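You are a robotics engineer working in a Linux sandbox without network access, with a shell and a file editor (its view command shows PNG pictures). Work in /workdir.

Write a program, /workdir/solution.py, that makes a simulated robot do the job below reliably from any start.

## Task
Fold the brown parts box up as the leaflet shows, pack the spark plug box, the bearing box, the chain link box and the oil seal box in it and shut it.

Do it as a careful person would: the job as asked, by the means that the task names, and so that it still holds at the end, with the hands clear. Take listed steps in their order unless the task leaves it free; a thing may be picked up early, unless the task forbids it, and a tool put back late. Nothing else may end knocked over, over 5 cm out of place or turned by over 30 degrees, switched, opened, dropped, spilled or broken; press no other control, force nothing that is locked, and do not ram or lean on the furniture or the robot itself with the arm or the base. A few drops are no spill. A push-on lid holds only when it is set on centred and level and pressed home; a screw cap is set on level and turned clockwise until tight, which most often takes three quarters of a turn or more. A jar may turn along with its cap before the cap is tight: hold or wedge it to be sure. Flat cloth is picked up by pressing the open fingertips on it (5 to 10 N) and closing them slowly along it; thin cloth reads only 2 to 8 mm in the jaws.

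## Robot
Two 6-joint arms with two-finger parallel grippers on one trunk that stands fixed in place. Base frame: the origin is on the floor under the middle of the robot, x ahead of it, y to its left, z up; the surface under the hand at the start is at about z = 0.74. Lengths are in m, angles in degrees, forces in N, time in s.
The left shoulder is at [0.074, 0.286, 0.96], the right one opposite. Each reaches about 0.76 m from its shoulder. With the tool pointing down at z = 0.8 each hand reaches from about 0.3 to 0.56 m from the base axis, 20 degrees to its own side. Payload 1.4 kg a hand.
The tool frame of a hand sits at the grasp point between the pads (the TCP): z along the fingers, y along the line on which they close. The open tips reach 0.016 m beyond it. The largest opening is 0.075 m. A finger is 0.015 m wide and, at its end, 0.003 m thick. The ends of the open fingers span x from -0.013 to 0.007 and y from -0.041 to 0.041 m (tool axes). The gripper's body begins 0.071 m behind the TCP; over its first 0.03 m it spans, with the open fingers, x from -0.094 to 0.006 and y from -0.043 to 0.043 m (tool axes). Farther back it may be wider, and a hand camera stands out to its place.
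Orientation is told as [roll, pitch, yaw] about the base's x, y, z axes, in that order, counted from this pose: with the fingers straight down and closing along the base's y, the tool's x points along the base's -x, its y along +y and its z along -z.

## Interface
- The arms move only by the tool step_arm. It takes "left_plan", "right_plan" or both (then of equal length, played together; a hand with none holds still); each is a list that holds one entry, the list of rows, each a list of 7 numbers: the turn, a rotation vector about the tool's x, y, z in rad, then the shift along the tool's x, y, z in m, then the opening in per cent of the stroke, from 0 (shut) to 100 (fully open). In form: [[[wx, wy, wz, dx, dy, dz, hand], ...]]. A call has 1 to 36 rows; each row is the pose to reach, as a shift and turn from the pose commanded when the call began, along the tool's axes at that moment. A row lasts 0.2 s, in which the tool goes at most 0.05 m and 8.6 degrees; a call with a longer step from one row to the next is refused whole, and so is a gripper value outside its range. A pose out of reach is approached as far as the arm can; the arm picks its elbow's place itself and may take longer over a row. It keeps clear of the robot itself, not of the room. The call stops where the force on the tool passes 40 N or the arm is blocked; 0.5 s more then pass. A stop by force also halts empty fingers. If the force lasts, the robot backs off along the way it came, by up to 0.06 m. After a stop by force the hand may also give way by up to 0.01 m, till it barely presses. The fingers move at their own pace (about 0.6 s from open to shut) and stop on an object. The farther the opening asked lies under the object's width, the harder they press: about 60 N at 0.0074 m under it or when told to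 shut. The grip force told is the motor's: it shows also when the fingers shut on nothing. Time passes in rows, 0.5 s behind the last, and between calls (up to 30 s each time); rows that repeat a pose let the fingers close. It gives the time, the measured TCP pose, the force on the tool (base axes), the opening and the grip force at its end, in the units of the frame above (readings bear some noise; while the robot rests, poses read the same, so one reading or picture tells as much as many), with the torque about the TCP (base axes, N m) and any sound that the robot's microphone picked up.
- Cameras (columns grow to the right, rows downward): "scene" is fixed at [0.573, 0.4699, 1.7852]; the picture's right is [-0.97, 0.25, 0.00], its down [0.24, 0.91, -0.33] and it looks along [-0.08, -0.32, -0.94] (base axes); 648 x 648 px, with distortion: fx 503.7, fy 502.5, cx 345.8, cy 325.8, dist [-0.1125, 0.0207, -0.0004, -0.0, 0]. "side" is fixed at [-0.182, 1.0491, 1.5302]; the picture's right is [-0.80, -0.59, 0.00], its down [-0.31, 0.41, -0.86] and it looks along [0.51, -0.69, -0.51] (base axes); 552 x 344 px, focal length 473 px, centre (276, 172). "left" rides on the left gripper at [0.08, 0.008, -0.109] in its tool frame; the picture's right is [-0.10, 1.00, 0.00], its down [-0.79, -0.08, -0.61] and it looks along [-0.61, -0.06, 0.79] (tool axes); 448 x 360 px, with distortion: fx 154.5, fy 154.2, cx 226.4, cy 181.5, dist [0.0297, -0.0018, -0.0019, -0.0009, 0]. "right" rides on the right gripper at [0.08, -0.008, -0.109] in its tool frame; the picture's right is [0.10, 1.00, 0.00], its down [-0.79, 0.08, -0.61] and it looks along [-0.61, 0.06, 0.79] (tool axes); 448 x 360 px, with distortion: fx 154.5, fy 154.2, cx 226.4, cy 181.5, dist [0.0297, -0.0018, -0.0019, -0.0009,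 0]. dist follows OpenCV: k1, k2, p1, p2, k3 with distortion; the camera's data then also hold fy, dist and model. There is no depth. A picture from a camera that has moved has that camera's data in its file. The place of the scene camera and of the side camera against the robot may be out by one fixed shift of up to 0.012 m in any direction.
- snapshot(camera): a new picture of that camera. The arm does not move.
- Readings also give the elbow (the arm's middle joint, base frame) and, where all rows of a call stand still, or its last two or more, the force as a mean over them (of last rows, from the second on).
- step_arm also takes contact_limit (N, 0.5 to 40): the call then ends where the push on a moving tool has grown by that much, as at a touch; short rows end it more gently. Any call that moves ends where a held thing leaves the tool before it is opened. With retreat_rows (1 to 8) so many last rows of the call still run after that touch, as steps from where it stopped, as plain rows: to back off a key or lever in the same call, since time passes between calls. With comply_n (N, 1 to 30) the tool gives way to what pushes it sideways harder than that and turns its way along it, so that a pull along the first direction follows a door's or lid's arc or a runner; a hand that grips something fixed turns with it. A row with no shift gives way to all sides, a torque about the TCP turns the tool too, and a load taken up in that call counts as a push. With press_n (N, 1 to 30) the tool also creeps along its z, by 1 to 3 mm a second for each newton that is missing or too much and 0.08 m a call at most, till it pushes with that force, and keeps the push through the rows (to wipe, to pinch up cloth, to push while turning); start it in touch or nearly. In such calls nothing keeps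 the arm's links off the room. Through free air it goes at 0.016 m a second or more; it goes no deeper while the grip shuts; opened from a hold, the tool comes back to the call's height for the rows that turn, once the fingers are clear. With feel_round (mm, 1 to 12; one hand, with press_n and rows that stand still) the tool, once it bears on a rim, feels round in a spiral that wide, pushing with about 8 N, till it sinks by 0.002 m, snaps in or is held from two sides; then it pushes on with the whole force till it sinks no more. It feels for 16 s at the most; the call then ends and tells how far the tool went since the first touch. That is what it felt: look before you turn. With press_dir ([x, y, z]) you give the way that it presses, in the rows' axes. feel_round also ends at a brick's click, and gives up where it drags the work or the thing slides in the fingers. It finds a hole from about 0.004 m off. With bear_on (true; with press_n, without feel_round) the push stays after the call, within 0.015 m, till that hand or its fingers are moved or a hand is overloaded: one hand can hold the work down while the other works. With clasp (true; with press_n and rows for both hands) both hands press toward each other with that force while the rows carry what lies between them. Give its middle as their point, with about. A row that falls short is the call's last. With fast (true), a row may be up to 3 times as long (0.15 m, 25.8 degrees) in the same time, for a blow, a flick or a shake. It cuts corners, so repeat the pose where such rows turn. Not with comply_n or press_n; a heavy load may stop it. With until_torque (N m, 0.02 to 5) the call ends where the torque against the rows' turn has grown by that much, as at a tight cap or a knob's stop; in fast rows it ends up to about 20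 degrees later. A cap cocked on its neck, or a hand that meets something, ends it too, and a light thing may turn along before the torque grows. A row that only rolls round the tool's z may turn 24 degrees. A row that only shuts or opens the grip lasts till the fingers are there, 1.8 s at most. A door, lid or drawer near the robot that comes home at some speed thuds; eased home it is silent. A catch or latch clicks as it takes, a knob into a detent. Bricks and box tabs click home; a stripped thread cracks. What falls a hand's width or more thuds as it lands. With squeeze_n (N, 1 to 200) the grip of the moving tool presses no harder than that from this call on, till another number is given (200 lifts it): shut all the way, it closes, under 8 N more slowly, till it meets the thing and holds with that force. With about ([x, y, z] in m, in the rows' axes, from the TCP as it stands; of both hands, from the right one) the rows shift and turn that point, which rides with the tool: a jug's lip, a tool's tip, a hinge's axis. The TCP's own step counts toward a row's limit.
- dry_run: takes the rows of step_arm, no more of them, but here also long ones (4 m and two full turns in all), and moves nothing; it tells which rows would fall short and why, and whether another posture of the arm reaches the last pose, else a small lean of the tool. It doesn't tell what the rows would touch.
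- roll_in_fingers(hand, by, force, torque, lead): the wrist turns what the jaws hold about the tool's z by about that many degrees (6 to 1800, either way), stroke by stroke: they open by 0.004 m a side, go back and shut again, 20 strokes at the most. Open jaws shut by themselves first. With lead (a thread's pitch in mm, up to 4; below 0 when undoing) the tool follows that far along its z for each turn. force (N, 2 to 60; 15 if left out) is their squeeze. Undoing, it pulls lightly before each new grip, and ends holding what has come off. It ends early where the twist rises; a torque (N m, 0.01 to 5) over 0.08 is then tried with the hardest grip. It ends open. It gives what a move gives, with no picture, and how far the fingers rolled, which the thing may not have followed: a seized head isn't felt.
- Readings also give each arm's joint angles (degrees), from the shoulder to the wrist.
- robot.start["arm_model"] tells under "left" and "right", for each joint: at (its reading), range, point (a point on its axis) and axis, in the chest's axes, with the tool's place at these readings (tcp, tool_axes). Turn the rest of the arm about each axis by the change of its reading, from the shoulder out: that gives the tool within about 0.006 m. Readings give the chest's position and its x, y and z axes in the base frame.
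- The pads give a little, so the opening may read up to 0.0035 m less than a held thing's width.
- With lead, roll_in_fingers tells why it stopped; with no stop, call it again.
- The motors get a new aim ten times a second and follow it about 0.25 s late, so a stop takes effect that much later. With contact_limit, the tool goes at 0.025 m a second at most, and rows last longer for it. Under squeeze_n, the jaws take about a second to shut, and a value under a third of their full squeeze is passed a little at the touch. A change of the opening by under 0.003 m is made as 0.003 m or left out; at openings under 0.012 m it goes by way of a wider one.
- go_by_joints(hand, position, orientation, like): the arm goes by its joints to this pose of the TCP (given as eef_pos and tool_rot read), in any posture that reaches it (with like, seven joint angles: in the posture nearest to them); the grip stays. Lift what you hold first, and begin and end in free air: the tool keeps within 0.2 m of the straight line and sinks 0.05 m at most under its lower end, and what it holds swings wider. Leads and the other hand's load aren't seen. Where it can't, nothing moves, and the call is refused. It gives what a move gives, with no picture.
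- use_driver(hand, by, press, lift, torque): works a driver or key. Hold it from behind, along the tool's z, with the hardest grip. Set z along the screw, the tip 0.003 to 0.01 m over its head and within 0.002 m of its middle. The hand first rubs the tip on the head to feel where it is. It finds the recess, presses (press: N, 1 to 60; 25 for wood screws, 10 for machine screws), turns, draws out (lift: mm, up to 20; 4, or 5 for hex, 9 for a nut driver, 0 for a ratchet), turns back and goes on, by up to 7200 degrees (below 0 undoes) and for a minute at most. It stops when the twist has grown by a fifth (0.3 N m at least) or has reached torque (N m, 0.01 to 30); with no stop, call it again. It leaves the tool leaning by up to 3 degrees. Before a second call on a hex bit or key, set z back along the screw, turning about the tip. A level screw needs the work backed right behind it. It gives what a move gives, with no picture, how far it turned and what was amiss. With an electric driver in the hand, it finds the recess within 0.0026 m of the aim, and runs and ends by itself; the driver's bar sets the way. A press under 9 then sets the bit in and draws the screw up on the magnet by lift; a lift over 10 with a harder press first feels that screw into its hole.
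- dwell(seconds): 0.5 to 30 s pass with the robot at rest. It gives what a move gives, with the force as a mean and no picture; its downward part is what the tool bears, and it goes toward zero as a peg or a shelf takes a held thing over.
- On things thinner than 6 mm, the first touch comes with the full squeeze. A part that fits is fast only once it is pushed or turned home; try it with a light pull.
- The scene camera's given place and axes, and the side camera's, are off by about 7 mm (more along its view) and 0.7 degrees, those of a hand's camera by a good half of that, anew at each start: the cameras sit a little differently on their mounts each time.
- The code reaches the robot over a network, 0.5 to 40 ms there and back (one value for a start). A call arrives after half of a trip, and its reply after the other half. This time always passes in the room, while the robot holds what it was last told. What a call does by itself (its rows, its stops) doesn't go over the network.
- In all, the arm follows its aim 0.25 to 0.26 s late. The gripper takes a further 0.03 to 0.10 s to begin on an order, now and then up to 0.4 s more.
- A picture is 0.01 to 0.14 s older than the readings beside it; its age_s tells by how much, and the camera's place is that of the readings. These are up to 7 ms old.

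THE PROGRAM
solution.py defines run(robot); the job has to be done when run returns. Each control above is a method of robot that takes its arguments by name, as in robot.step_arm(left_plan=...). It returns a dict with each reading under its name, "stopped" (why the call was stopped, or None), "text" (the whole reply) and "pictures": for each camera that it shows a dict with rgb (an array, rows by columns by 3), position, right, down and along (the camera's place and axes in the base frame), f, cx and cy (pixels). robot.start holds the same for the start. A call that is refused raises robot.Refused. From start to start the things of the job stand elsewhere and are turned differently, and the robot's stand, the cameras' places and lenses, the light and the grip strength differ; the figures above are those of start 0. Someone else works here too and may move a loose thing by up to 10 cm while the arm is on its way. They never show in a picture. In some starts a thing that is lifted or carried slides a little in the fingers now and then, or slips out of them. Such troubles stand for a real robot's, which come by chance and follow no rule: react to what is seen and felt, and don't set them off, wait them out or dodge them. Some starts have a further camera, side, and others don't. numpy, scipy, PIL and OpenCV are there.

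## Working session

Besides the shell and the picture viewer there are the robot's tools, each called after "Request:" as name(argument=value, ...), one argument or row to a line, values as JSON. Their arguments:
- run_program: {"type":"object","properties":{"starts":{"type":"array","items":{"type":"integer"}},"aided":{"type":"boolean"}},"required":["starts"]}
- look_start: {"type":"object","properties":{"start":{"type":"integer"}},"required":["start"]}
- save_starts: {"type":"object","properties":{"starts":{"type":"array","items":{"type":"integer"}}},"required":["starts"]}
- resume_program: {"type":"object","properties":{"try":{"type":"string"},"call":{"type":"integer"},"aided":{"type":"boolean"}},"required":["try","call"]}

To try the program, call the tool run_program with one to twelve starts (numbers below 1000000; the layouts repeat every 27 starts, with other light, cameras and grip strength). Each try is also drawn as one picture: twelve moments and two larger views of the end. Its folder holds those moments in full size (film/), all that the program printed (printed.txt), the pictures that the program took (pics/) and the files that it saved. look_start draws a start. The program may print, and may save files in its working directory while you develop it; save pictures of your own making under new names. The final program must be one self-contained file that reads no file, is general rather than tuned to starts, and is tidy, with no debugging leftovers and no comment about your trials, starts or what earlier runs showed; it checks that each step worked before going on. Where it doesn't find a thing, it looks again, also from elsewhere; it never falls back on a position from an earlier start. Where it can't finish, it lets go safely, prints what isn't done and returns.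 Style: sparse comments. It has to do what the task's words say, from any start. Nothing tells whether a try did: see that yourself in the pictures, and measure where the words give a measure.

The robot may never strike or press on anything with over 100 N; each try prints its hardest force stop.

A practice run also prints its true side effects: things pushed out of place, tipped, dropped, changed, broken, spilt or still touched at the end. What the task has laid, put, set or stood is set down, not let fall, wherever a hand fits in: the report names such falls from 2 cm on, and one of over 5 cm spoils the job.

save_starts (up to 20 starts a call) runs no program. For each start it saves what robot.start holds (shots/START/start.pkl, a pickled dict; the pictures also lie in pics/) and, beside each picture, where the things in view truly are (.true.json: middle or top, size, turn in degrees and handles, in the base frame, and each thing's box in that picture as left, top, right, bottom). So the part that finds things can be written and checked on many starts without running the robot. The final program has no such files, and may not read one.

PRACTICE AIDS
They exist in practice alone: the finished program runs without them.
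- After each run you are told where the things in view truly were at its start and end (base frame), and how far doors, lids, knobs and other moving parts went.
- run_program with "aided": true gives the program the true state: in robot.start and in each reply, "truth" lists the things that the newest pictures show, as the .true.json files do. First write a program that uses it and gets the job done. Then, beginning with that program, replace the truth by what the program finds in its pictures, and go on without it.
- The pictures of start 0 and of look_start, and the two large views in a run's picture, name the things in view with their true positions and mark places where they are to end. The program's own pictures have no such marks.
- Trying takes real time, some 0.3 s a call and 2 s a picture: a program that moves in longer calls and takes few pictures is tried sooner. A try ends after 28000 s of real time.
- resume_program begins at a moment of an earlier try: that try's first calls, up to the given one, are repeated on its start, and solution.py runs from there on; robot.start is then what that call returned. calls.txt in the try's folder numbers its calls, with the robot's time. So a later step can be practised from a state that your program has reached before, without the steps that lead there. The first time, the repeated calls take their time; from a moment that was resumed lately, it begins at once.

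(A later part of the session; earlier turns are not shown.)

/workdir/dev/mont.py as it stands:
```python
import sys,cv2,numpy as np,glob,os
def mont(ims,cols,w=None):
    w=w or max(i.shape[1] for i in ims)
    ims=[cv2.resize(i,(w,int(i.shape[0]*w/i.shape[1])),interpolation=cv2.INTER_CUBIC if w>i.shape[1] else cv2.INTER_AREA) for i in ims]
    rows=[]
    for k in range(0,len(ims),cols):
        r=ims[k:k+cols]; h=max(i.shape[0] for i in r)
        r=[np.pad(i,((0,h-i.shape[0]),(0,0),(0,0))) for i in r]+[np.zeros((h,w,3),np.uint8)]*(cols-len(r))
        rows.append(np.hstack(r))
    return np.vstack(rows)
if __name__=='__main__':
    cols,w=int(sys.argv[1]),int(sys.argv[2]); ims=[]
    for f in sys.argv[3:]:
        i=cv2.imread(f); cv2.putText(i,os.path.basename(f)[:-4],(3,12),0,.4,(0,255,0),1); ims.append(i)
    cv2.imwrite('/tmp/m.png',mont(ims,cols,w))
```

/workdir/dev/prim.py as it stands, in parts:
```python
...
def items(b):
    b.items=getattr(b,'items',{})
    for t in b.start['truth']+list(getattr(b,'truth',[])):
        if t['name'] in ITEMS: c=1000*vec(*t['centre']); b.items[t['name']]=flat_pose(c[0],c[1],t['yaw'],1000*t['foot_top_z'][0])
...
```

```bash
cd /workdir; cat solution.py; cat dev/base.py dev/flatfit.py dev/fing.py dev/tmpl.py; cat dev/cal2.py dev/cal3.py; cat dev/view.py dev/lay.py dev/ll dev/l2
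```

```text
import sys
sys.path.insert(0,'/workdir/dev')
from prim import *
def run(robot):
    b=Lab(robot,0,('055','e28')); W=b.W
    try:
        tuck2(b,RIGHT)
    except Failed as e: log(e)
    finally: b.save()
import time
import numpy as np
import cv2
from scipy.spatial.transform import Rotation as Rot

DOWN = np.diag([-1.0, 1.0, -1.0])
HANDS = ("left", "right")
np.set_printoptions(precision=4, suppress=True, linewidth=200)

def vec(*a): return np.array(a, float)
def unit(v): return np.asarray(v, float) / np.linalg.norm(v)
def rot(axis, deg): return Rot.from_rotvec(unit(axis) * np.radians(deg)).as_matrix()
def rx(d): return rot((1, 0, 0), d)
def ry(d): return rot((0, 1, 0), d)
def rz(d): return rot((0, 0, 1), d)
def rotvec(R): return Rot.from_matrix(R).as_rotvec()
def pose(R=None, p=(0, 0, 0)):
    T = np.eye(4)
    if R is not None: T[:3, :3] = R
    T[:3, 3] = p
    return T
def inv(T): return pose(T[:3, :3].T, -T[:3, :3].T @ T[:3, 3])
def apply(T, p): return np.asarray(p, float) @ T[:3, :3].T + T[:3, 3]
def blend(A, B, t):
    return pose(A[:3, :3] @ Rot.from_rotvec(t * rotvec(A[:3, :3].T @ B[:3, :3])).as_matrix(), A[:3, 3] + t * (B[:3, 3] - A[:3, 3]))
def read_pose(r, h):
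    return pose(Rot.from_euler("xyz", r[h + "_tool_rot"], degrees=True).as_matrix() @ DOWN, r[h + "_eef_pos"])

class Chain:
    def __init__(self, start, h):
        m = start["arm_model"][h]
        keep = [0, 1, 3, 4, 5, 6]
        self.at = np.array(m["at"])[keep]
        self.lim = np.array(m["range"])[keep]
        chest = np.array(start["chest position"])
        self.pt = np.array(m["point"])[keep] + chest
        self.ax = np.array([unit(m["axis"][i]) for i in keep])
        u, _, v = np.linalg.svd(np.array(m["tool_axes"]).T)
        self.T0 = pose(u @ v, np.array(m["tcp"]) + chest)
    def fk(self, q, full=False):
        T = np.eye(4); pts = []; axs = []; Ts=[]
        for i in range(6):
            pts.append(apply(T, self.pt[i])); axs.append(T[:3, :3] @ self.ax[i])
            R = cv2.Rodrigues(self.ax[i] * np.radians(q[i] - self.at[i]))[0]
            T = T @ pose(R, self.pt[i] - R @ self.pt[i]); Ts.append(T)
        T = T @ self.T0
        return (T, np.array(pts), np.array(axs)) if full else T
    def jac(self, q):
        T, P, A = self.fk(q, True)
        return T, np.vstack([np.cross(A, T[:3, 3] - P).T, A.T])
    def ik(self, T, q=None, n=60, margin=0):
        q = np.array(self.at if q is None else q, float)
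        W = np.array([1, 1, 1, .2, .2, .2])
        for _ in range(n):
            F, J = self.jac(q)
            e = np.r_[T[:3, 3] - F[:3, 3], cv2.Rodrigues(T[:3, :3] @ F[:3, :3].T)[0].ravel()] * W
            if np.linalg.norm(e) < 1e-4: break
            J = J * W[:, None]
            d = np.degrees(np.linalg.solve(J.T @ J + 1e-4 * np.eye(6), J.T @ e))
            q = np.clip(q + d * min(1, 25 / np.abs(d).max()), self.lim[:, 0] + margin, self.lim[:, 1] - margin)
        return q, np.linalg.norm(e)

def project(cam, P, T=None):
    T = cam_pose(cam) if T is None else T
    c = (np.asarray(P, float) - T[:3, 3]) @ T[:3, :3]
    z = np.maximum(c[..., 2], 1e-4)
    x, y = c[..., 0] / z, c[..., 1] / z
    k1, k2, p1, p2, k3 = cam.get("dist", np.zeros(5))
    r2 = np.minimum(x * x + y * y, 5)
    s = 1 + r2 * (k1 + r2 * (k2 + r2 * k3))
    u = x * s + 2 * p1 * x * y + p2 * (r2 + 2 * x * x)
    v = y * s + p1 * (r2 + 2 * y * y) + 2 * p2 * x * y
    return np.stack([cam["cx"] + cam["f"] * u, cam["cy"] + cam.get("fy", cam["f"]) * v], -1)
def cam_pose(cam):
    u, _, v = np.linalg.svd(np.array([cam["right"], cam["down"], cam["along"]], float).T)
    return pose(u @ v, cam["position"])
from base import *
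from scipy.ndimage import map_coordinates
from scipy.optimize import least_squares
HALF=[(0,301),(77,301),(87,257),(92.5,255),(93,250),(135,234),(135,177),(121,152),(106,134),(96,128),None,(100,127.5),(136,127.5),(146,110),(146,68),(148,68),(148,-68),(145,-68),(145,-112),(135,-129),(100,-129),None,(92,-131),(90,-180),(70,-180),None,(68,-184),(38,-184),None,(34,-180),(0,-180),None,(71,-63),(34,-63),None,(34,-69),(71,-69)]
HALF=HALF[:-5]+[(34,-62.5),(71,-62.5),None,(71,-67.5),(34,-67.5)][::-1]
def flat_edges(step=5):
    P=[];N=[]
    for a,b in zip(HALF,HALF[1:]):
        if a is None or b is None: continue
        a,b=np.array(a,float),np.array(b,float); L=np.linalg.norm(b-a)
        if L<8: continue
        t=(b-a)/L; n=np.array([-t[1],t[0]])
        for s in np.linspace(3,L-3,max(2,int(L/step))):
            for m in (1,-1):
                P.append([(a+s*t)[0]*m,(a+s*t)[1],2.5]); N.append([n[0]*m,n[1],0])
    return np.array(P)/1000,np.array(N)
FP,FN=flat_edges()
def brown(rgb):
    f=rgb.astype('f4'); return (f[...,0]-f[...,2])/(f.sum(-1)+30)
def delta(x): return pose(cv2.Rodrigues(np.array(x[:3],float))[0],x[3:])
def fit_flat(cam,C,ranges=(25,14,7,4,3)):
    """C: camera pose in box frame"""
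    F=cv2.GaussianBlur(brown(cam['rgb']),(0,0),.7); V=cam['rgb'].mean(-1); H,W=F.shape
    dark=cv2.dilate(cv2.morphologyEx((V<60).astype('u1'),cv2.MORPH_OPEN,np.ones((5,5))),np.ones((5,5)))
    for rg in ranges:
        uv=project(cam,FP,C); t=np.cross(FN,[0,0,1]); d=project(cam,FP+t*1e-3,C)-uv; d/=np.linalg.norm(d,axis=1)[:,None]+1e-9
        n=np.c_[-d[:,1],d[:,0]]; n*=np.sign(((project(cam,FP+FN*1e-3,C)-uv)*n).sum(1))[:,None]
        ok=(((FP-C[:3,3])@C[:3,2])>.03)&(uv[:,0]>3)&(uv[:,0]<W-4)&(uv[:,1]>3)&(uv[:,1]<H-4)
        s=np.arange(-rg-1,rg+1.1,.5); X=uv[:,None]+s[None,:,None]*n[:,None]
        prof=map_coordinates(F,[X[...,1],X[...,0]],order=1,mode='nearest'); D=map_coordinates(dark,[X[...,1],X[...,0]],order=0,mode='nearest')
        g=(prof[:,:-4]-prof[:,4:])*(D[:,2:-2]==0); k=g.argmax(1); i=np.arange(len(k)); ok&=(g[i,k]>.025)&(k>0)&(k<g.shape[1]-1)
        k=np.clip(k,1,g.shape[1]-2); off=s[2:-2][k]+.25*(g[i,k+1]-g[i,k-1])/(2*g[i,k]-g[i,k-1]-g[i,k+1]+1e-9)
        tgt=(uv+off[:,None]*n)[ok]; nn=n[ok]; P=FP[ok]
        if ok.sum()<12: return C,0,9
        f=lambda x: np.r_[((project(cam,P,C@delta(x))-tgt)*nn).sum(1),x[:3]*10,x[3:]*50]
        r=least_squares(f,np.zeros(6),loss='cauchy',f_scale=max(.5,rg/5)); C=C@delta(r.x)
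    e=np.abs(r.fun[:-6]); return C,int((e<1).sum()),float(np.median(e))
from flatfit import *
# finger outline (mm): x, thickness beyond the pad, z
OUTER=np.array([(8.4,1.35,14),(8.5,2.65,8),(8.6,3.9,0),(8.7,4.95,-6),(8.8,5.85,-12),(8.9,8.65,-20),(9,12.35,-29),(9.1,15.95,-38)],float)
INNER=np.array([(-6.1,0,13),(-11.4,0,7),(-16.6,0,1),(-20.6,0,-5),(-24.4,0,-11),(-28.3,0,-17),(-32.2,0,-23)],float)
TIPZ=np.array([17.])
def finger_pts(w,OUTER=OUTER,INNER=INNER,TIPZ=TIPZ):
    P=[];N=[];Tn=[];idx=[]
    for sg in (1,-1):
        for k,(L,n) in enumerate(((OUTER,1),(INNER,-1))):
            if k and w<.04: continue
            for i in range(len(L)-1):
                for t in (0,.33,.66):
                    p=L[i]+t*(L[i+1]-L[i]); d=unit(L[i+1]-L[i])
                    P.append((p[0],sg*(w*500+p[1]),p[2])); Tn.append((d[0],sg*d[1],d[2])); N.append((0,sg*n,0))
        for y in (.9,1.3):
            P.append((6,sg*(w*500+y),TIPZ[0])); Tn.append((0,1,0)); N.append((0,0,1))
    return np.array(P)/1000,np.array(Tn,float),np.array(N,float)
def edge_targets(cam,C,P,Tn,N,rg):
    V=np.log(cv2.GaussianBlur(cam['rgb'].astype('f4').mean(-1),(0,0),.5)+60)
    V=cv2.GaussianBlur(cam['rgb'].astype('f4').mean(-1),(0,0),.5)
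    uv=project(cam,P,C); d=project(cam,P+Tn*1e-3,C)-uv; d/=np.linalg.norm(d,axis=1)[:,None]
    n=np.c_[-d[:,1],d[:,0]]; n*=np.sign(((project(cam,P+N*1e-3,C)-uv)*n).sum(1))[:,None]
    s=np.arange(-rg-1,rg+1.1,.5); X=uv[:,None]+s[None,:,None]*n[:,None]
    prof=map_coordinates(V,[X[...,1],X[...,0]],order=1,mode='nearest')
    g=prof[:,4:]-prof[:,:-4]; k=g.argmax(1); i=np.arange(len(k)); ok=(g[i,k]>18)&(k>0)&(k<g.shape[1]-1)
    k=np.clip(k,1,g.shape[1]-2); off=s[2:-2][k]+.25*(g[i,k+1]-g[i,k-1])/(2*g[i,k]-g[i,k-1]-g[i,k+1]+1e-9)
    return uv+off[:,None]*n,n,ok
def fit_mount(pics,C0,model=()):
    """pics: [(cam,width)], C0: camera in tool frame as read -> true"""
    x=np.zeros(6)
    for rg in (10,6,3,2):
        obs=[]
        for c,w in pics:
            P,Tn,N=finger_pts(w,*model); t,n,ok=edge_targets(c,C0@delta(x),P,Tn,N,rg); obs.append((c,P,t,n,ok))
        f=lambda x: np.concatenate([((project(c,P[ok],C0@delta(x))-t[ok])*n[ok]).sum(1) for c,P,t,n,ok in obs]+[x[:3]/.004*.7,x[3:]/.004*.3])
        r=least_squares(f,x,loss='soft_l1',f_scale=.4); x=r.x
    return C0@delta(x),x,obs,np.median(np.abs(r.fun[:-6]))
if __name__=='__main__':
    import pickle
    D=[]
    for s in range(40):
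        d=pickle.load(open(f'../shots/{s}/start.pkl','rb'))
        for h in HANDS: D.append(([(d['pictures'][h],d[h+'_width'])],inv(read_pose(d,h))@cam_pose(d['pictures'][h])))
    L=pickle.load(open('/workdir/runs/004_start0/log.pkl','rb')); L5=pickle.load(open('/workdir/runs/005_start0/log.pkl','rb'))
    e=[e for e in L['log'] if e['kind']=='pic' and e['cam']=='left'][2]; e5=[e for e in L5['log'] if e['kind']=='pic' and e['cam']=='left'][0]
    both=([(e['pic'],e['r']['left_width']),(e5['pic'],0.)],D[0][1])
    O,I,Z=OUTER.copy(),INNER.copy(),TIPZ.copy()
    for it in range(5):
        R=[fit_mount(*d,(O,I,Z)) for d in D]; X=np.array([r[1] for r in R]); print('mean',np.median(X,0)*1000,'sd',X.std(0)*1000,'res',np.median([r[3] for r in R]))
        xm=np.median(X,0); Cs=[d[1]@delta(r[1]-xm) for d,r in zip(D,R)]
        def mk(v):
            o,i=O.copy(),I.copy(); o[:,1]+=v[:8]; i[:,0]+=v[8:15]; return o,i,Z+v[15]
        def f(v):
            P=finger_pts(.0751,*mk(v))[0]
            return np.concatenate([((project(r[2][0][0],P,C)-r[2][0][2])*r[2][0][3]).sum(1)[r[2][0][4]] for r,C in zip(R,Cs)])
        O,I,Z=mk(least_squares(f,np.zeros(16),loss='soft_l1',f_scale=.3).x)
        print(O[:,1],I[:,0],Z)
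    for p in (both[0][:1],both[0][1:],both[0],D[0][0]):
        C,x,obs,m=fit_mount(p,both[1],(O,I,Z)); print(x*1000,m,(C[:3,3]-both[1][:3,3])*1000)
import json,pickle
from base import *
def truth_pose(things):
    T={t['name']:t for t in things}
    b=T['brown parts box']; a=np.radians(b['yaw'])
    loc={'back wall':(0,71.6),'front wall':(0,-71.6),'inner wall':(0,-129.4),'left back ear':(-122.8,68.2),'left front ear':(-122.8,-68.2),'right back ear':(122.8,68.2),'right front ear':(122.8,-68.2),'left side':(-96.5,0),'right side':(96.5,0),'wall top':(0,-122.7)}
    A=[(0,0)];B=[b['centre'][:2]]
    for n,l in loc.items():
        t=T.get('brown parts box '+n)
        if t and (n.endswith('side') or n in('back wall','front wall') or all(abs(x.get('now',0))<1 for x in things)): A.append(np.array(l)/1000);B.append(t['pivot'][:2])
    A=np.array(A,float);B=np.array(B);a0,b0=A.mean(0),B.mean(0)
    if len(A)>2:
        H=(A-a0).T@(B-b0); a=np.arctan2(H[0,1]-H[1,0],H[0,0]+H[1,1])
    R=rz(np.degrees(a)); return pose(R,np.r_[b0-R[:2,:2]@a0,.74])
if __name__=='__main__':
    S=2.4
    xs=np.arange(-170,170,1/S); ys=np.arange(320,-200,-1/S)
    G=np.stack([*np.meshgrid(xs,ys),np.full((len(ys),len(xs)),2.8)],-1)/1000
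    ims=[]
    for s in range(40):
        d=pickle.load(open(f'../shots/{s}/start.pkl','rb')); c=d['pictures']['scene']
        B=truth_pose(json.load(open(f'../shots/{s}/pics/000_scene.true.json'))['things'])
        uv=project(c,apply(B,G)).astype('f4')
        ims.append(cv2.remap(c['rgb'],uv[...,0],uv[...,1],cv2.INTER_CUBIC).astype('f4'))
    def feat(i): return cv2.GaussianBlur(np.clip((i[...,0]-i[...,2])/(i.sum(-1)+30),0.04,.18),(0,0),3)
    ref=np.median([feat(i) for i in ims],0)
    for it in range(2):
        out=[];Ws=[]
        for i in ims:
            W=np.eye(2,3,dtype='f4')
            try: cc,W=cv2.findTransformECC(ref.astype('f4'),feat(i),W,cv2.MOTION_AFFINE,(3,40,1e-4),None,1)
            except Exception: continue
            if cc>.85: out.append(cv2.warpAffine(i,W,i.shape[1::-1],flags=cv2.WARP_INVERSE_MAP|cv2.INTER_LINEAR)); Ws.append(W)
        ref=np.median([feat(i) for i in out],0); print(len(out),np.mean(Ws,0))
    m=np.median([o/np.median(o[300:900,300:500],axis=(0,1))*np.array([200,160,110]) for o in out],0)
    m=np.clip(m+1.5*(m-cv2.GaussianBlur(m,(0,0),4)),0,255).astype('u1')[...,::-1].copy()
    for x in range(-160,170,20):
        u=int((x+170)*S); cv2.line(m,(u,0),(u,12),(255,255,255)); cv2.putText(m,str(x),(u-14,24),0,.35,(255,255,255))
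    for y in range(-180,320,20):
        v=int((320-y)*S); cv2.line(m,(0,v),(12,v),(255,255,255)); cv2.putText(m,str(y),(14,v+4),0,.35,(255,255,255))
    cv2.imwrite('/tmp/m.png',m)
import pickle,sys
from fing import *
O=pickle.load(open('cal0.pkl','rb')); out={}
for (s,h),o in O.items():
    ch=Chain(o['start'],h); D=[d for d in o['D'] if d['n']>110]
    def f(x):
        M=o['M']@delta(x[:6]); B=o['B']; R=[]
        for d in D:
            T=ch.fk(d['q']+x[6:12]); T[:3,3]+=x[12:]/1000
            E=inv(T)@B@d['C']@inv(M); R.append(np.r_[rotvec(E[:3,:3])*100,apply(E,(0,0,.016))*1000-(0,0,16)])
        return np.r_[np.ravel(R),x[:3]*300,x[3:6]*2000,x[6:12]*.2,x[12:]*.1]
    r=least_squares(f,np.zeros(15),loss='soft_l1'); R=r.fun[:len(D)*6].reshape(-1,6)
    print(s,h,np.sqrt((R**2).mean(0)).round(1),(r.x[:6]*1000).round(1),r.x[6:].round(2)); out[s,h]=r.x[6:]
pickle.dump(out,open('offs.pkl','wb'))
import pickle,sys
from fing import *
np.set_printoptions(precision=1)
O=pickle.load(open('cal0.pkl','rb')); out={}
def grav(ch,q):
    T,P,A=ch.fk(q,True); tau=np.zeros(6)
    ms=[(1,1.0,(P[1]+P[2])/2),(2,1.0,(P[2]+P[3])/2),(3,.4,P[4]),(5,.9,apply(T,(-0.01,0,-.11)))]
    for i,m,c in ms:
        for j in range(i+1): tau[j]+=A[j]@np.cross(c-P[j],(0,0,-9.81*m))
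    return tau
for (s,h),o in O.items():
    ch=Chain(o['start'],h); D=[d for d in o['D'] if d['n']>110]; G=[grav(ch,d['q'])/[5,5,5,1,1,1] for d in D]
    for mode in (0,1,2):
        def f(x):
            M=o['M']@delta(x[:6]); R=[]
            for d,g in zip(D,G):
                dq=x[6:12]+x[21:]*g
                T=ch.fk(d['q']+dq)
                if mode: T[:3,3]=ch.fk(d['q']+dq-x[6:12]+x[12:18])[:3,3]
                if mode!=1: T[:3,3]+=x[18:21]
                E=inv(T)@o['B']@d['C']@inv(M); R.append(np.r_[rotvec(E[:3,:3])*100,apply(E,(0,0,.016))*1000-(0,0,16)])
            return np.r_[np.ravel(R),x[:3]*100,x[3:6]*500,x[6:18]*.2,x[18:21]*100,x[21:]*.5]
        r=least_squares(f,np.zeros(27),loss='soft_l1',max_nfev=25); R=r.fun[:len(D)*6].reshape(-1,6)
        print(s,h[0],mode,np.sqrt((R**2).mean(0)),'M',(r.x[:6]*1000).round(),'q',r.x[6:12],r.x[12:18],r.x[18:21]*1000,r.x[21:])
import sys,glob,os,cv2,pickle,numpy as np
from mont import mont
# usage: view.py run[_startN] cams n0 n1|- cols width [x0 y0 x1 y1]
a=sys.argv[1:]
run=a.pop(0) if a[0][0].isdigit() else ''
d=sorted(glob.glob(f'/workdir/runs/{run}*'),key=os.path.getmtime)[-1]
cams=a[0].split(','); ims=[]
sel=[int(x) for x in a[1].split(',') if x] if a[2]=='-' else range(int(a[1]),int(a[2])+1)
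for p in pickle.load(open(d+'/pics.pkl','rb'))['pics']:
    if p['cam'] in cams and (p['n'] in sel or a[2]=='-' and any(0<k-p['n']<len(cams) for k in sel)):
        i=p['pic']['rgb'][...,::-1]; w=int(a[4]); h=w*4//5
        if p['cam'] in('scene','side'):
            from base import project
            c=project(p['pic'],p['B'][:3,3]/1000+(0,0,.03)); r=int(os.environ.get('R',110))
            i=cv2.getRectSubPix(np.ascontiguousarray(i),(2*r,2*r*4//5),tuple(map(float,c)))
        elif len(a)>5: x0,y0,x1,y1=map(int,a[5:9]); i=i[y0:y1,x0:x1]
        i=cv2.resize(i,(w,h),interpolation=cv2.INTER_CUBIC)
        cv2.putText(i,f"{p['n']} {p['cam']}",(3,14),0,.5,(0,255,0),1); ims.append(i)
cv2.imwrite('/tmp/m.png',mont(ims[:24],int(a[3]))); print(d,len(ims))
import pickle,json,sys
from base import *
from mont import mont
S=.3
xs=np.arange(1000,100,-1/S); ys=np.arange(800,-560,-1/S)
Y,X_=np.meshgrid(ys,xs); G=np.stack([X_,Y,np.full_like(Y,742)],-1)/1000
ims=[]
for s in range(int(sys.argv[1]),int(sys.argv[2])):
    d=pickle.load(open(f'../shots/{s}/start.pkl','rb')); c=d['pictures']['scene']
    uv=project(c,G).astype('f4'); i=cv2.remap(c['rgb'],uv[...,0],uv[...,1],cv2.INTER_CUBIC)[...,::-1].copy()
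    for x in range(200,1000,100): cv2.line(i,(0,int((1000-x)*S)),(6,int((1000-x)*S)),(0,255,0)); cv2.putText(i,str(x//100),(8,int((1000-x)*S)+4),0,.3,(0,255,0))
    cv2.line(i,(int(800*S),0),(int(800*S),8),(0,255,0)); cv2.drawMarker(i,(int(800*S),int(580*S)),(0,255,0),0,8)
    cv2.putText(i,str(s),(30,14),0,.5,(0,255,0)); ims.append(i)
cv2.imwrite('/tmp/m.png',mont(ims,4))
#!/bin/bash
n=$(ls -d /workdir/runs/* | tail -1 | xargs basename | cut -d_ -f1)
for d in /workdir/runs/${n}_*; do echo "== $(basename $d)"; cat $d/log.txt 2>/dev/null | ${1:-cat}; done
#!/bin/bash
/workdir/dev/ll | sed -E 's/ t=[0-9.]*//; s/ (inner|top|front|Rfe|Lfe)=[-0-9.?]+//g; s/ +/ /g; s/\. / /g; s/\.\]/]/g' | cut -c1-${1:-220}
```

View /workdir/start0/pics/000_scene.png

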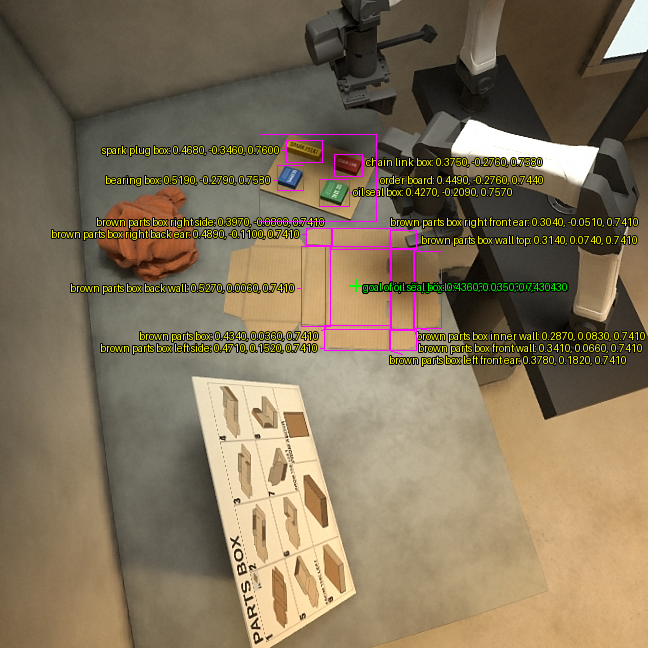

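```bash
cd /workdir/dev; python lay.py 0 16; cp /tmp/m.png /tmp/m1.png; python lay.py 16 27; cp /tmp/m.png /tmp/m2.png; cat ../shots/0/pics/000_scene.true.json | python -c "
import json,sys
d=json.load(sys.stdin)
for k,v in d.items():
    if k!='things': print(k,v)
for t in d['things']: print(t)
"
```

```text
time_s 0.0
{'name': 'brown parts box', 'centre': [0.434, 0.036, 0.741], 'size': [0.193, 0.143, 0.003], 'yaw': -108.0, 'tilt': 0, 'foot_top_z': [0.74, 0.743], 'box': [325, 246, 391, 329]}
{'name': 'spark plug box', 'centre': [0.468, -0.346, 0.76], 'size': [0.023, 0.088, 0.022], 'yaw': 53.0, 'tilt': 0, 'foot_top_z': [0.749, 0.771], 'box': [286, 140, 322, 162]}
{'name': 'brown parts box inside', 'top': [0.436, 0.035, 0.743], 'size': [0.166, 0.106], 'yaw': -108.0}
{'name': 'bearing box', 'centre': [0.519, -0.279, 0.758], 'size': [0.046, 0.046, 0.018], 'yaw': 53.0, 'tilt': 0, 'foot_top_z': [0.749, 0.767], 'box': [277, 165, 303, 190]}
{'name': 'chain link box', 'centre': [0.375, -0.276, 0.758], 'size': [0.036, 0.06, 0.018], 'yaw': 53.0, 'tilt': 0, 'foot_top_z': [0.749, 0.767], 'box': [334, 154, 362, 176]}
{'name': 'oil seal box', 'centre': [0.427, -0.209, 0.757], 'size': [0.05, 0.054, 0.017], 'yaw': 53.0, 'tilt': 0, 'foot_top_z': [0.749, 0.766], 'box': [319, 179, 349, 206]}
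{'name': 'brown parts box inner wall', 'centre': [0.287, 0.083, 0.741], 'handles': [[0.27, 0.088, 0.741]], 'moves': 'turns', 'axis': [0.3, 0.95, 0.0], 'pivot': [0.311, 0.075, 0.741], 'now': -0.0, 'shut_open': [90.0, 0.0], 'box': [417, 251, 441, 328]}
{'name': 'brown parts box wall top', 'centre': [0.314, 0.074, 0.741], 'moves': 'turns', 'axis': [0.3, 0.95, 0.0], 'pivot': [0.317, 0.073, 0.741], 'now': -0.0, 'shut_open': [90.0, 0.0], 'box': [413, 251, 417, 328]}
{'name': 'brown parts box front wall', 'centre': [0.341, 0.066, 0.741], 'moves': 'turns', 'axis': [0.3, 0.95, 0.0], 'pivot': [0.366, 0.058, 0.741], 'now': -0.0, 'shut_open': [90.0, 0.0], 'box': [390, 248, 414, 330]}
{'name': 'brown parts box right front ear', 'centre': [0.304, -0.051, 0.741], 'handles': [[0.284, -0.04, 0.741]], 'moves': 'turns', 'axis': [0.3, 0.95, 0.0], 'pivot': [0.332, -0.06, 0.741], 'now': -0.0, 'shut_open': [90.0, 0.0], 'box': [390, 230, 416, 249]}
{'name': 'brown parts box right side', 'centre': [0.397, -0.08, 0.741], 'moves': 'turns', 'axis': [-0.95, 0.3, 0.0], 'pivot': [0.405, -0.056, 0.741], 'now': 0.0, 'shut_open': [90.0, 0.0], 'box': [331, 228, 390, 249]}
{'name': 'brown parts box left front ear', 'centre': [0.378, 0.182, 0.741], 'handles': [[0.353, 0.179, 0.741]], 'moves': 'turns', 'axis': [0.3, 0.95, 0.0], 'pivot': [0.406, 0.174, 0.741], 'now': -0.0, 'shut_open': [90.0, 0.0], 'box': [389, 329, 416, 350]}
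{'name': 'order board', 'centre': [0.449, -0.276, 0.744], 'size': [0.18, 0.24, 0.009], 'yaw': 53.0, 'tilt': 0, 'foot_top_z': [0.74, 0.749], 'box': [259, 134, 376, 221]}
{'name': 'brown parts box left side', 'centre': [0.471, 0.152, 0.741], 'moves': 'turns', 'axis': [0.95, -0.3, 0.0], 'pivot': [0.463, 0.128, 0.741], 'now': 0.0, 'shut_open': [90.0, 0.0], 'box': [324, 325, 390, 350]}
{'name': 'brown parts box back wall', 'centre': [0.527, 0.006, 0.741], 'moves': 'turns', 'axis': [-0.3, -0.95, 0.0], 'pivot': [0.502, 0.014, 0.741], 'now': -0.0, 'shut_open': [90.0, 0.0], 'box': [301, 246, 330, 326]}
{'name': 'brown parts box right back ear', 'centre': [0.489, -0.11, 0.741], 'handles': [[0.511, -0.112, 0.741]], 'moves': 'turns', 'axis': [-0.3, -0.95, 0.0], 'pivot': [0.462, -0.102, 0.741], 'now': 0.0, 'shut_open': [90.0, 0.0], 'box': [306, 228, 332, 245]}
```

View /tmp/m1.png

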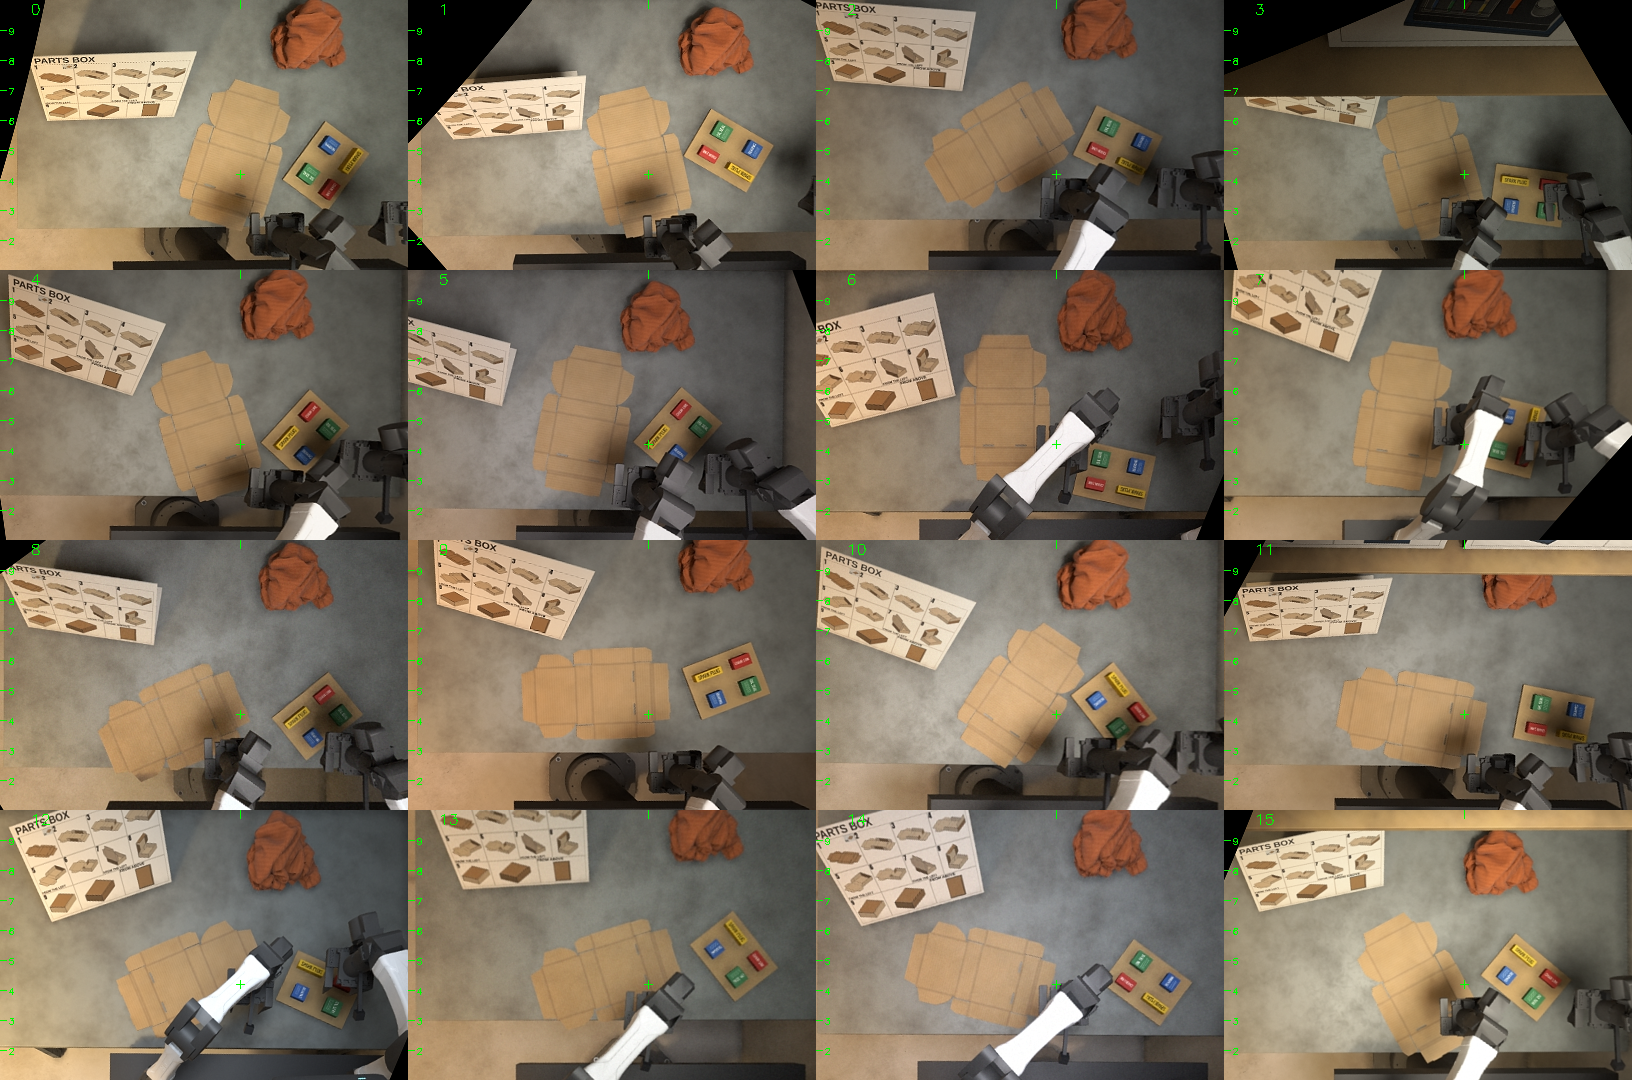

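View /tmp/m2.png

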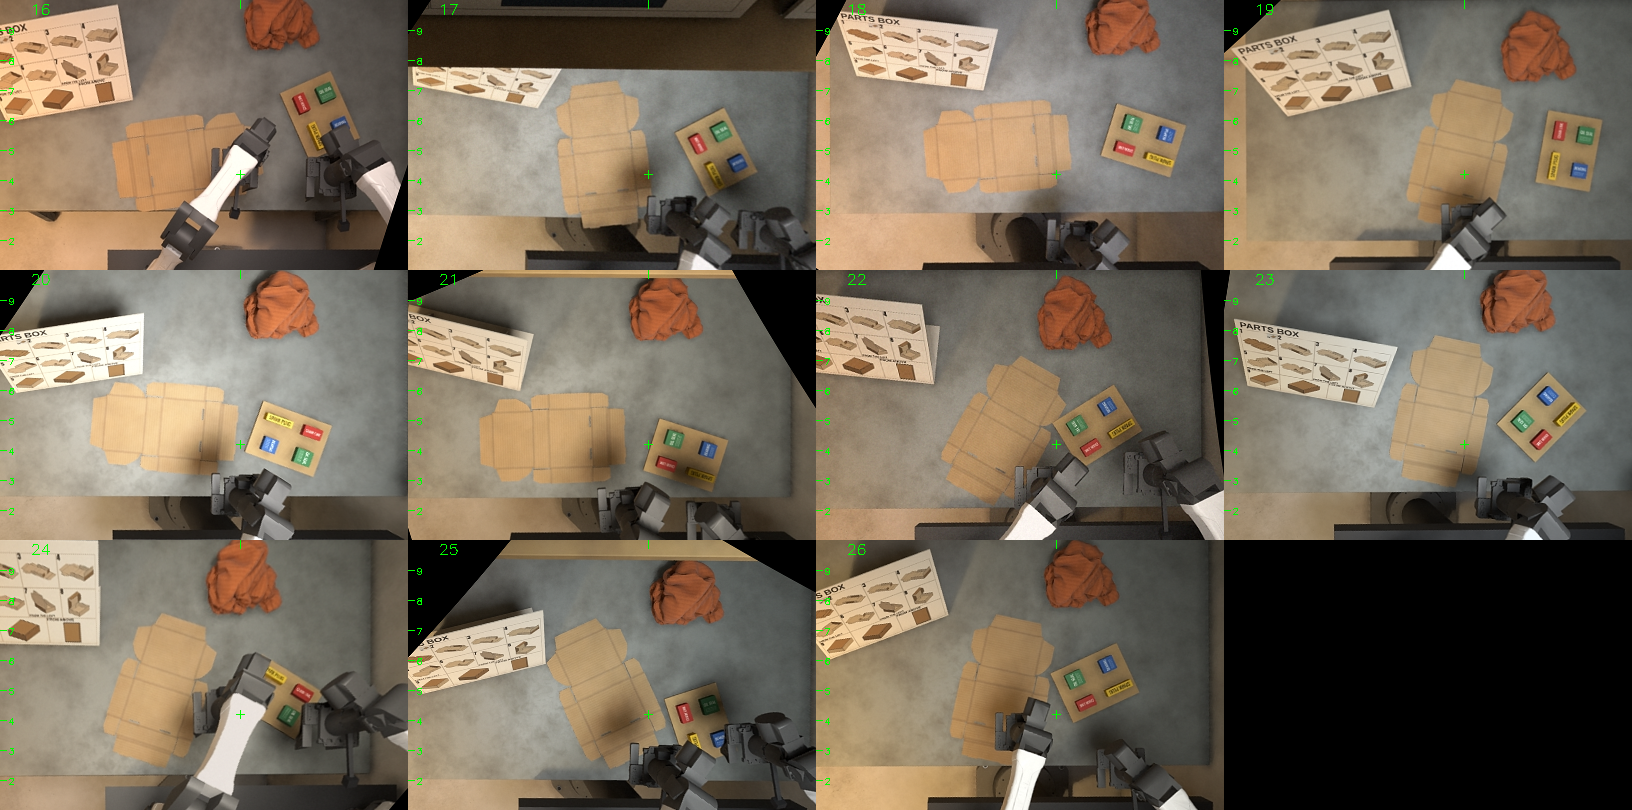

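```bash
cd /workdir/dev; cat cal0.py cal1.py mont.py; python - <<'E'
import pickle,glob
for f in sorted(glob.glob('/workdir/runs/0*/pics.pkl')):
    d=pickle.load(open(f,'rb')); P=d['pics']; print(f.split('/')[3],len(P),P[0]['n'] if P else '',P[-1]['n'] if P else '',end=' | ')
print({k:(v if k!='rgb' else v.shape) for k,v in P[0]['pic'].items()})
E
du -sh ../runs; df -h /workdir | tail -1
```

```text
import pickle,sys
from fing import *
from tmpl import truth_pose
out={}
for s in (0,19,23):
    L=pickle.load(open(f'../runs/014_start{s}/log.pkl','rb')); B=truth_pose(L['start']['truth'])
    for h in HANDS:
        M0=inv(read_pose(L['start'],h))@cam_pose(L['start']['pictures'][h]); D=[]
        pics=[e for e in L['log'] if e['kind']=='pic' and e['cam']==h]
        for e in pics:
            C0=inv(B)@cam_pose(e['pic']); C,n,m=fit_flat(e['pic'],C0,(20,14,7,4,3))
            D.append(dict(q=np.array(e['r'][h+'_joint angles'])[[0,1,3,4,5,6]],T=read_pose(e['r'],h),C=C,n=n,m=m,C0=C0,w=e['r'][h+'_width'],F=e['r'][h+'_force'],tq=e['r'][h+'_wrist_torque']))
        Ms=[fit_mount([(e['pic'],e['r'][h+'_width'])],M0)[1] for e in pics]
        print(s,h,[d['n'] for d in D]); 
        for w in (.075,.037,0):
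            k=[abs(d['w']-w)<.005 for d in D]; print('  ',w,np.median(np.array(Ms)[k],0)*1000,np.array(Ms)[k].std(0)*1000)
        out[s,h]=dict(D=D,M0=M0,B=B,start={k:v for k,v in L['start'].items() if k!='pictures'},M=fit_mount([(e['pic'],e['r'][h+'_width']) for e in pics],M0)[0])
pickle.dump(out,open('cal0.pkl','wb'))
import pickle,sys
from fing import *
O=pickle.load(open('cal0.pkl','rb'))
def grav(ch,q):
    T,P,A=ch.fk(q,True); tau=np.zeros(6)
    ms=[(1,1.0,(P[1]+P[2])/2),(2,1.0,(P[2]+P[3])/2),(3,.4,P[4]),(5,.9,apply(T,(-0.01,0,-.11)))]
    for i,m,c in ms:
        for j in range(i+1): tau[j]+=A[j]@np.cross(c-P[j],(0,0,-9.81*m))
    return tau
for (s,h),o in O.items():
    ch=Chain(o['start'],h); D=[d for d in o['D'] if d['n']>110]; G=[grav(ch,d['q']) for d in D]
    for name,mask in (('none',[]),('off',[0]),('off+comp',[0,1]),('off+comp+back',[0,1,2]),('off+scale',[0,3]),('all',[0,1,2,3])):
        def f(x):
            M=o['M0']@delta(x[:6]); B=o['B']@delta(np.r_[0,0,x[6:9],0]); R=[]
            p=x[9:].reshape(4,6)*np.isin(range(4),mask)[:,None]
            for d,g in zip(D,G):
                dq=p[0]+p[1]*g/[5,5,5,1,1,1]+p[2]*np.tanh(g/.05)+p[3]*(d['q']-[0,45,90,45,90,0])/60
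                T=d['T']@inv(ch.fk(d['q']))@ch.fk(d['q']+dq)
                E=inv(T)@B@d['C']@inv(M); R.append(np.r_[rotvec(E[:3,:3])*100,apply(E,(0,0,.016))*1000-(0,0,16)])
            return np.r_[np.ravel(R),x[:6]*100,x[6:9]*1000,x[9:]*.2]
        r=least_squares(f,np.zeros(33),loss='soft_l1'); R=r.fun[:len(D)*6].reshape(-1,6)
        print(s,h,name,len(D),'rms',np.sqrt((R**2).mean(0)).round(1))
        if name in('off+comp','all'): print('    M',(r.x[:6]*1000).round(1),'fing',(np.r_[rotvec((inv(o['M0'])@o['M'])[:3,:3]),(inv(o['M0'])@o['M'])[:3,3]]*1000).round(1),[r.x[9:].reshape(4,6)[k].round(2) for k in mask])
import sys,cv2,numpy as np,glob,os
def mont(ims,cols,w=None):
    w=w or max(i.shape[1] for i in ims)
    ims=[cv2.resize(i,(w,int(i.shape[0]*w/i.shape[1])),interpolation=cv2.INTER_CUBIC if w>i.shape[1] else cv2.INTER_AREA) for i in ims]
    rows=[]
    for k in range(0,len(ims),cols):
        r=ims[k:k+cols]; h=max(i.shape[0] for i in r)
        r=[np.pad(i,((0,h-i.shape[0]),(0,0),(0,0))) for i in r]+[np.zeros((h,w,3),np.uint8)]*(cols-len(r))
        rows.append(np.hstack(r))
    return np.vstack(rows)
if __name__=='__main__':
    cols,w=int(sys.argv[1]),int(sys.argv[2]); ims=[]
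    for f in sys.argv[3:]:
        i=cv2.imread(f); cv2.putText(i,os.path.basename(f)[:-4],(3,12),0,.4,(0,255,0),1); ims.append(i)
    cv2.imwrite('/tmp/m.png',mont(ims,cols,w))
015_start0 22 6 48 | 016_start0 60 7 183 | 016_start19 60 7 183 | 017_start0 26 6 56 | 017_start19 26 6 56 | 018_start0 19 6 45 | 018_start19 19 6 45 | 018_start23 15 6 37 | 019_start0 39 7 93 | 019_start19 39 7 93 | 020_start0 27 7 65 | 020_start19 27 7 65 | 021_start0 22 7 50 | 022_start0 2 31 32 | 023_start0 16 34 64 | 024_start0 2 25 28 | 025_start0 29 5 75 | 026_start0 2 73 75 | 027_start0 5 72 78 | 028_start0 12 72 91 | 029_start0 31 5 75 | 030_start0 24 80 119 | 031_start0 17 94 121 | 032_start0 20 94 130 | 033_start0 2 114 116 | 034_start0 34 5 87 | 035_start0 19 68 101 | 036_start0 7 104 115 | 037_start0 4 117 121 | 038_start0 17 78 107 | 039_start0 18 78 110 | 040_start0 0   | 041_start0 14 96 122 | 042_start0 11 95 115 | 043_start0 12 95 116 | 044_start0 17 124 160 | 045_start19 28 5 74 | 045_start23 17 5 47 | 046_start19 17 78 108 | 047_start0 30 163 212 | 048_start0 42 171 251 | 049_start0 4 234 239 | 050_start0 31 234 280 | 051_start0 11 175 192 | 052_start0 45 179 271 | 053_start0 46 179 274 | 054_start0 26 251 305 | 055_start0 39 312 370 | 056_start0 15 337 357 | 057_start0 5 303 311 | 058_start0 28 338 375 | 059_start0 25 338 371 | 060_start0 31 338 379 | {'position': array([0.573 , 0.4699, 1.7852]), 'right': array([-0.9677,  0.2521,  0.    ]), 'down': array([ 0.2381,  0.9138, -0.3291]), 'along': array([-0.083 , -0.3184, -0.9443]), 'f': 503.7, 'cx': 345.8, 'cy': 325.8, 'fy': 502.5, 'dist': array([-0.1125,  0.0207, -0.0004, -0.    ,  0.    ]), 'model': 'radial', 'age_s': 0.097, 'rgb': (648, 648, 3)}
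2.2G	../runs
/dev/vda        252G  3.8G   78G   5% /
```

```bash
cd /workdir/dev; python view.py 044 left,right,scene 120 160 4 448 | tail -1
```

```text
/workdir/runs/044_start0 16
```

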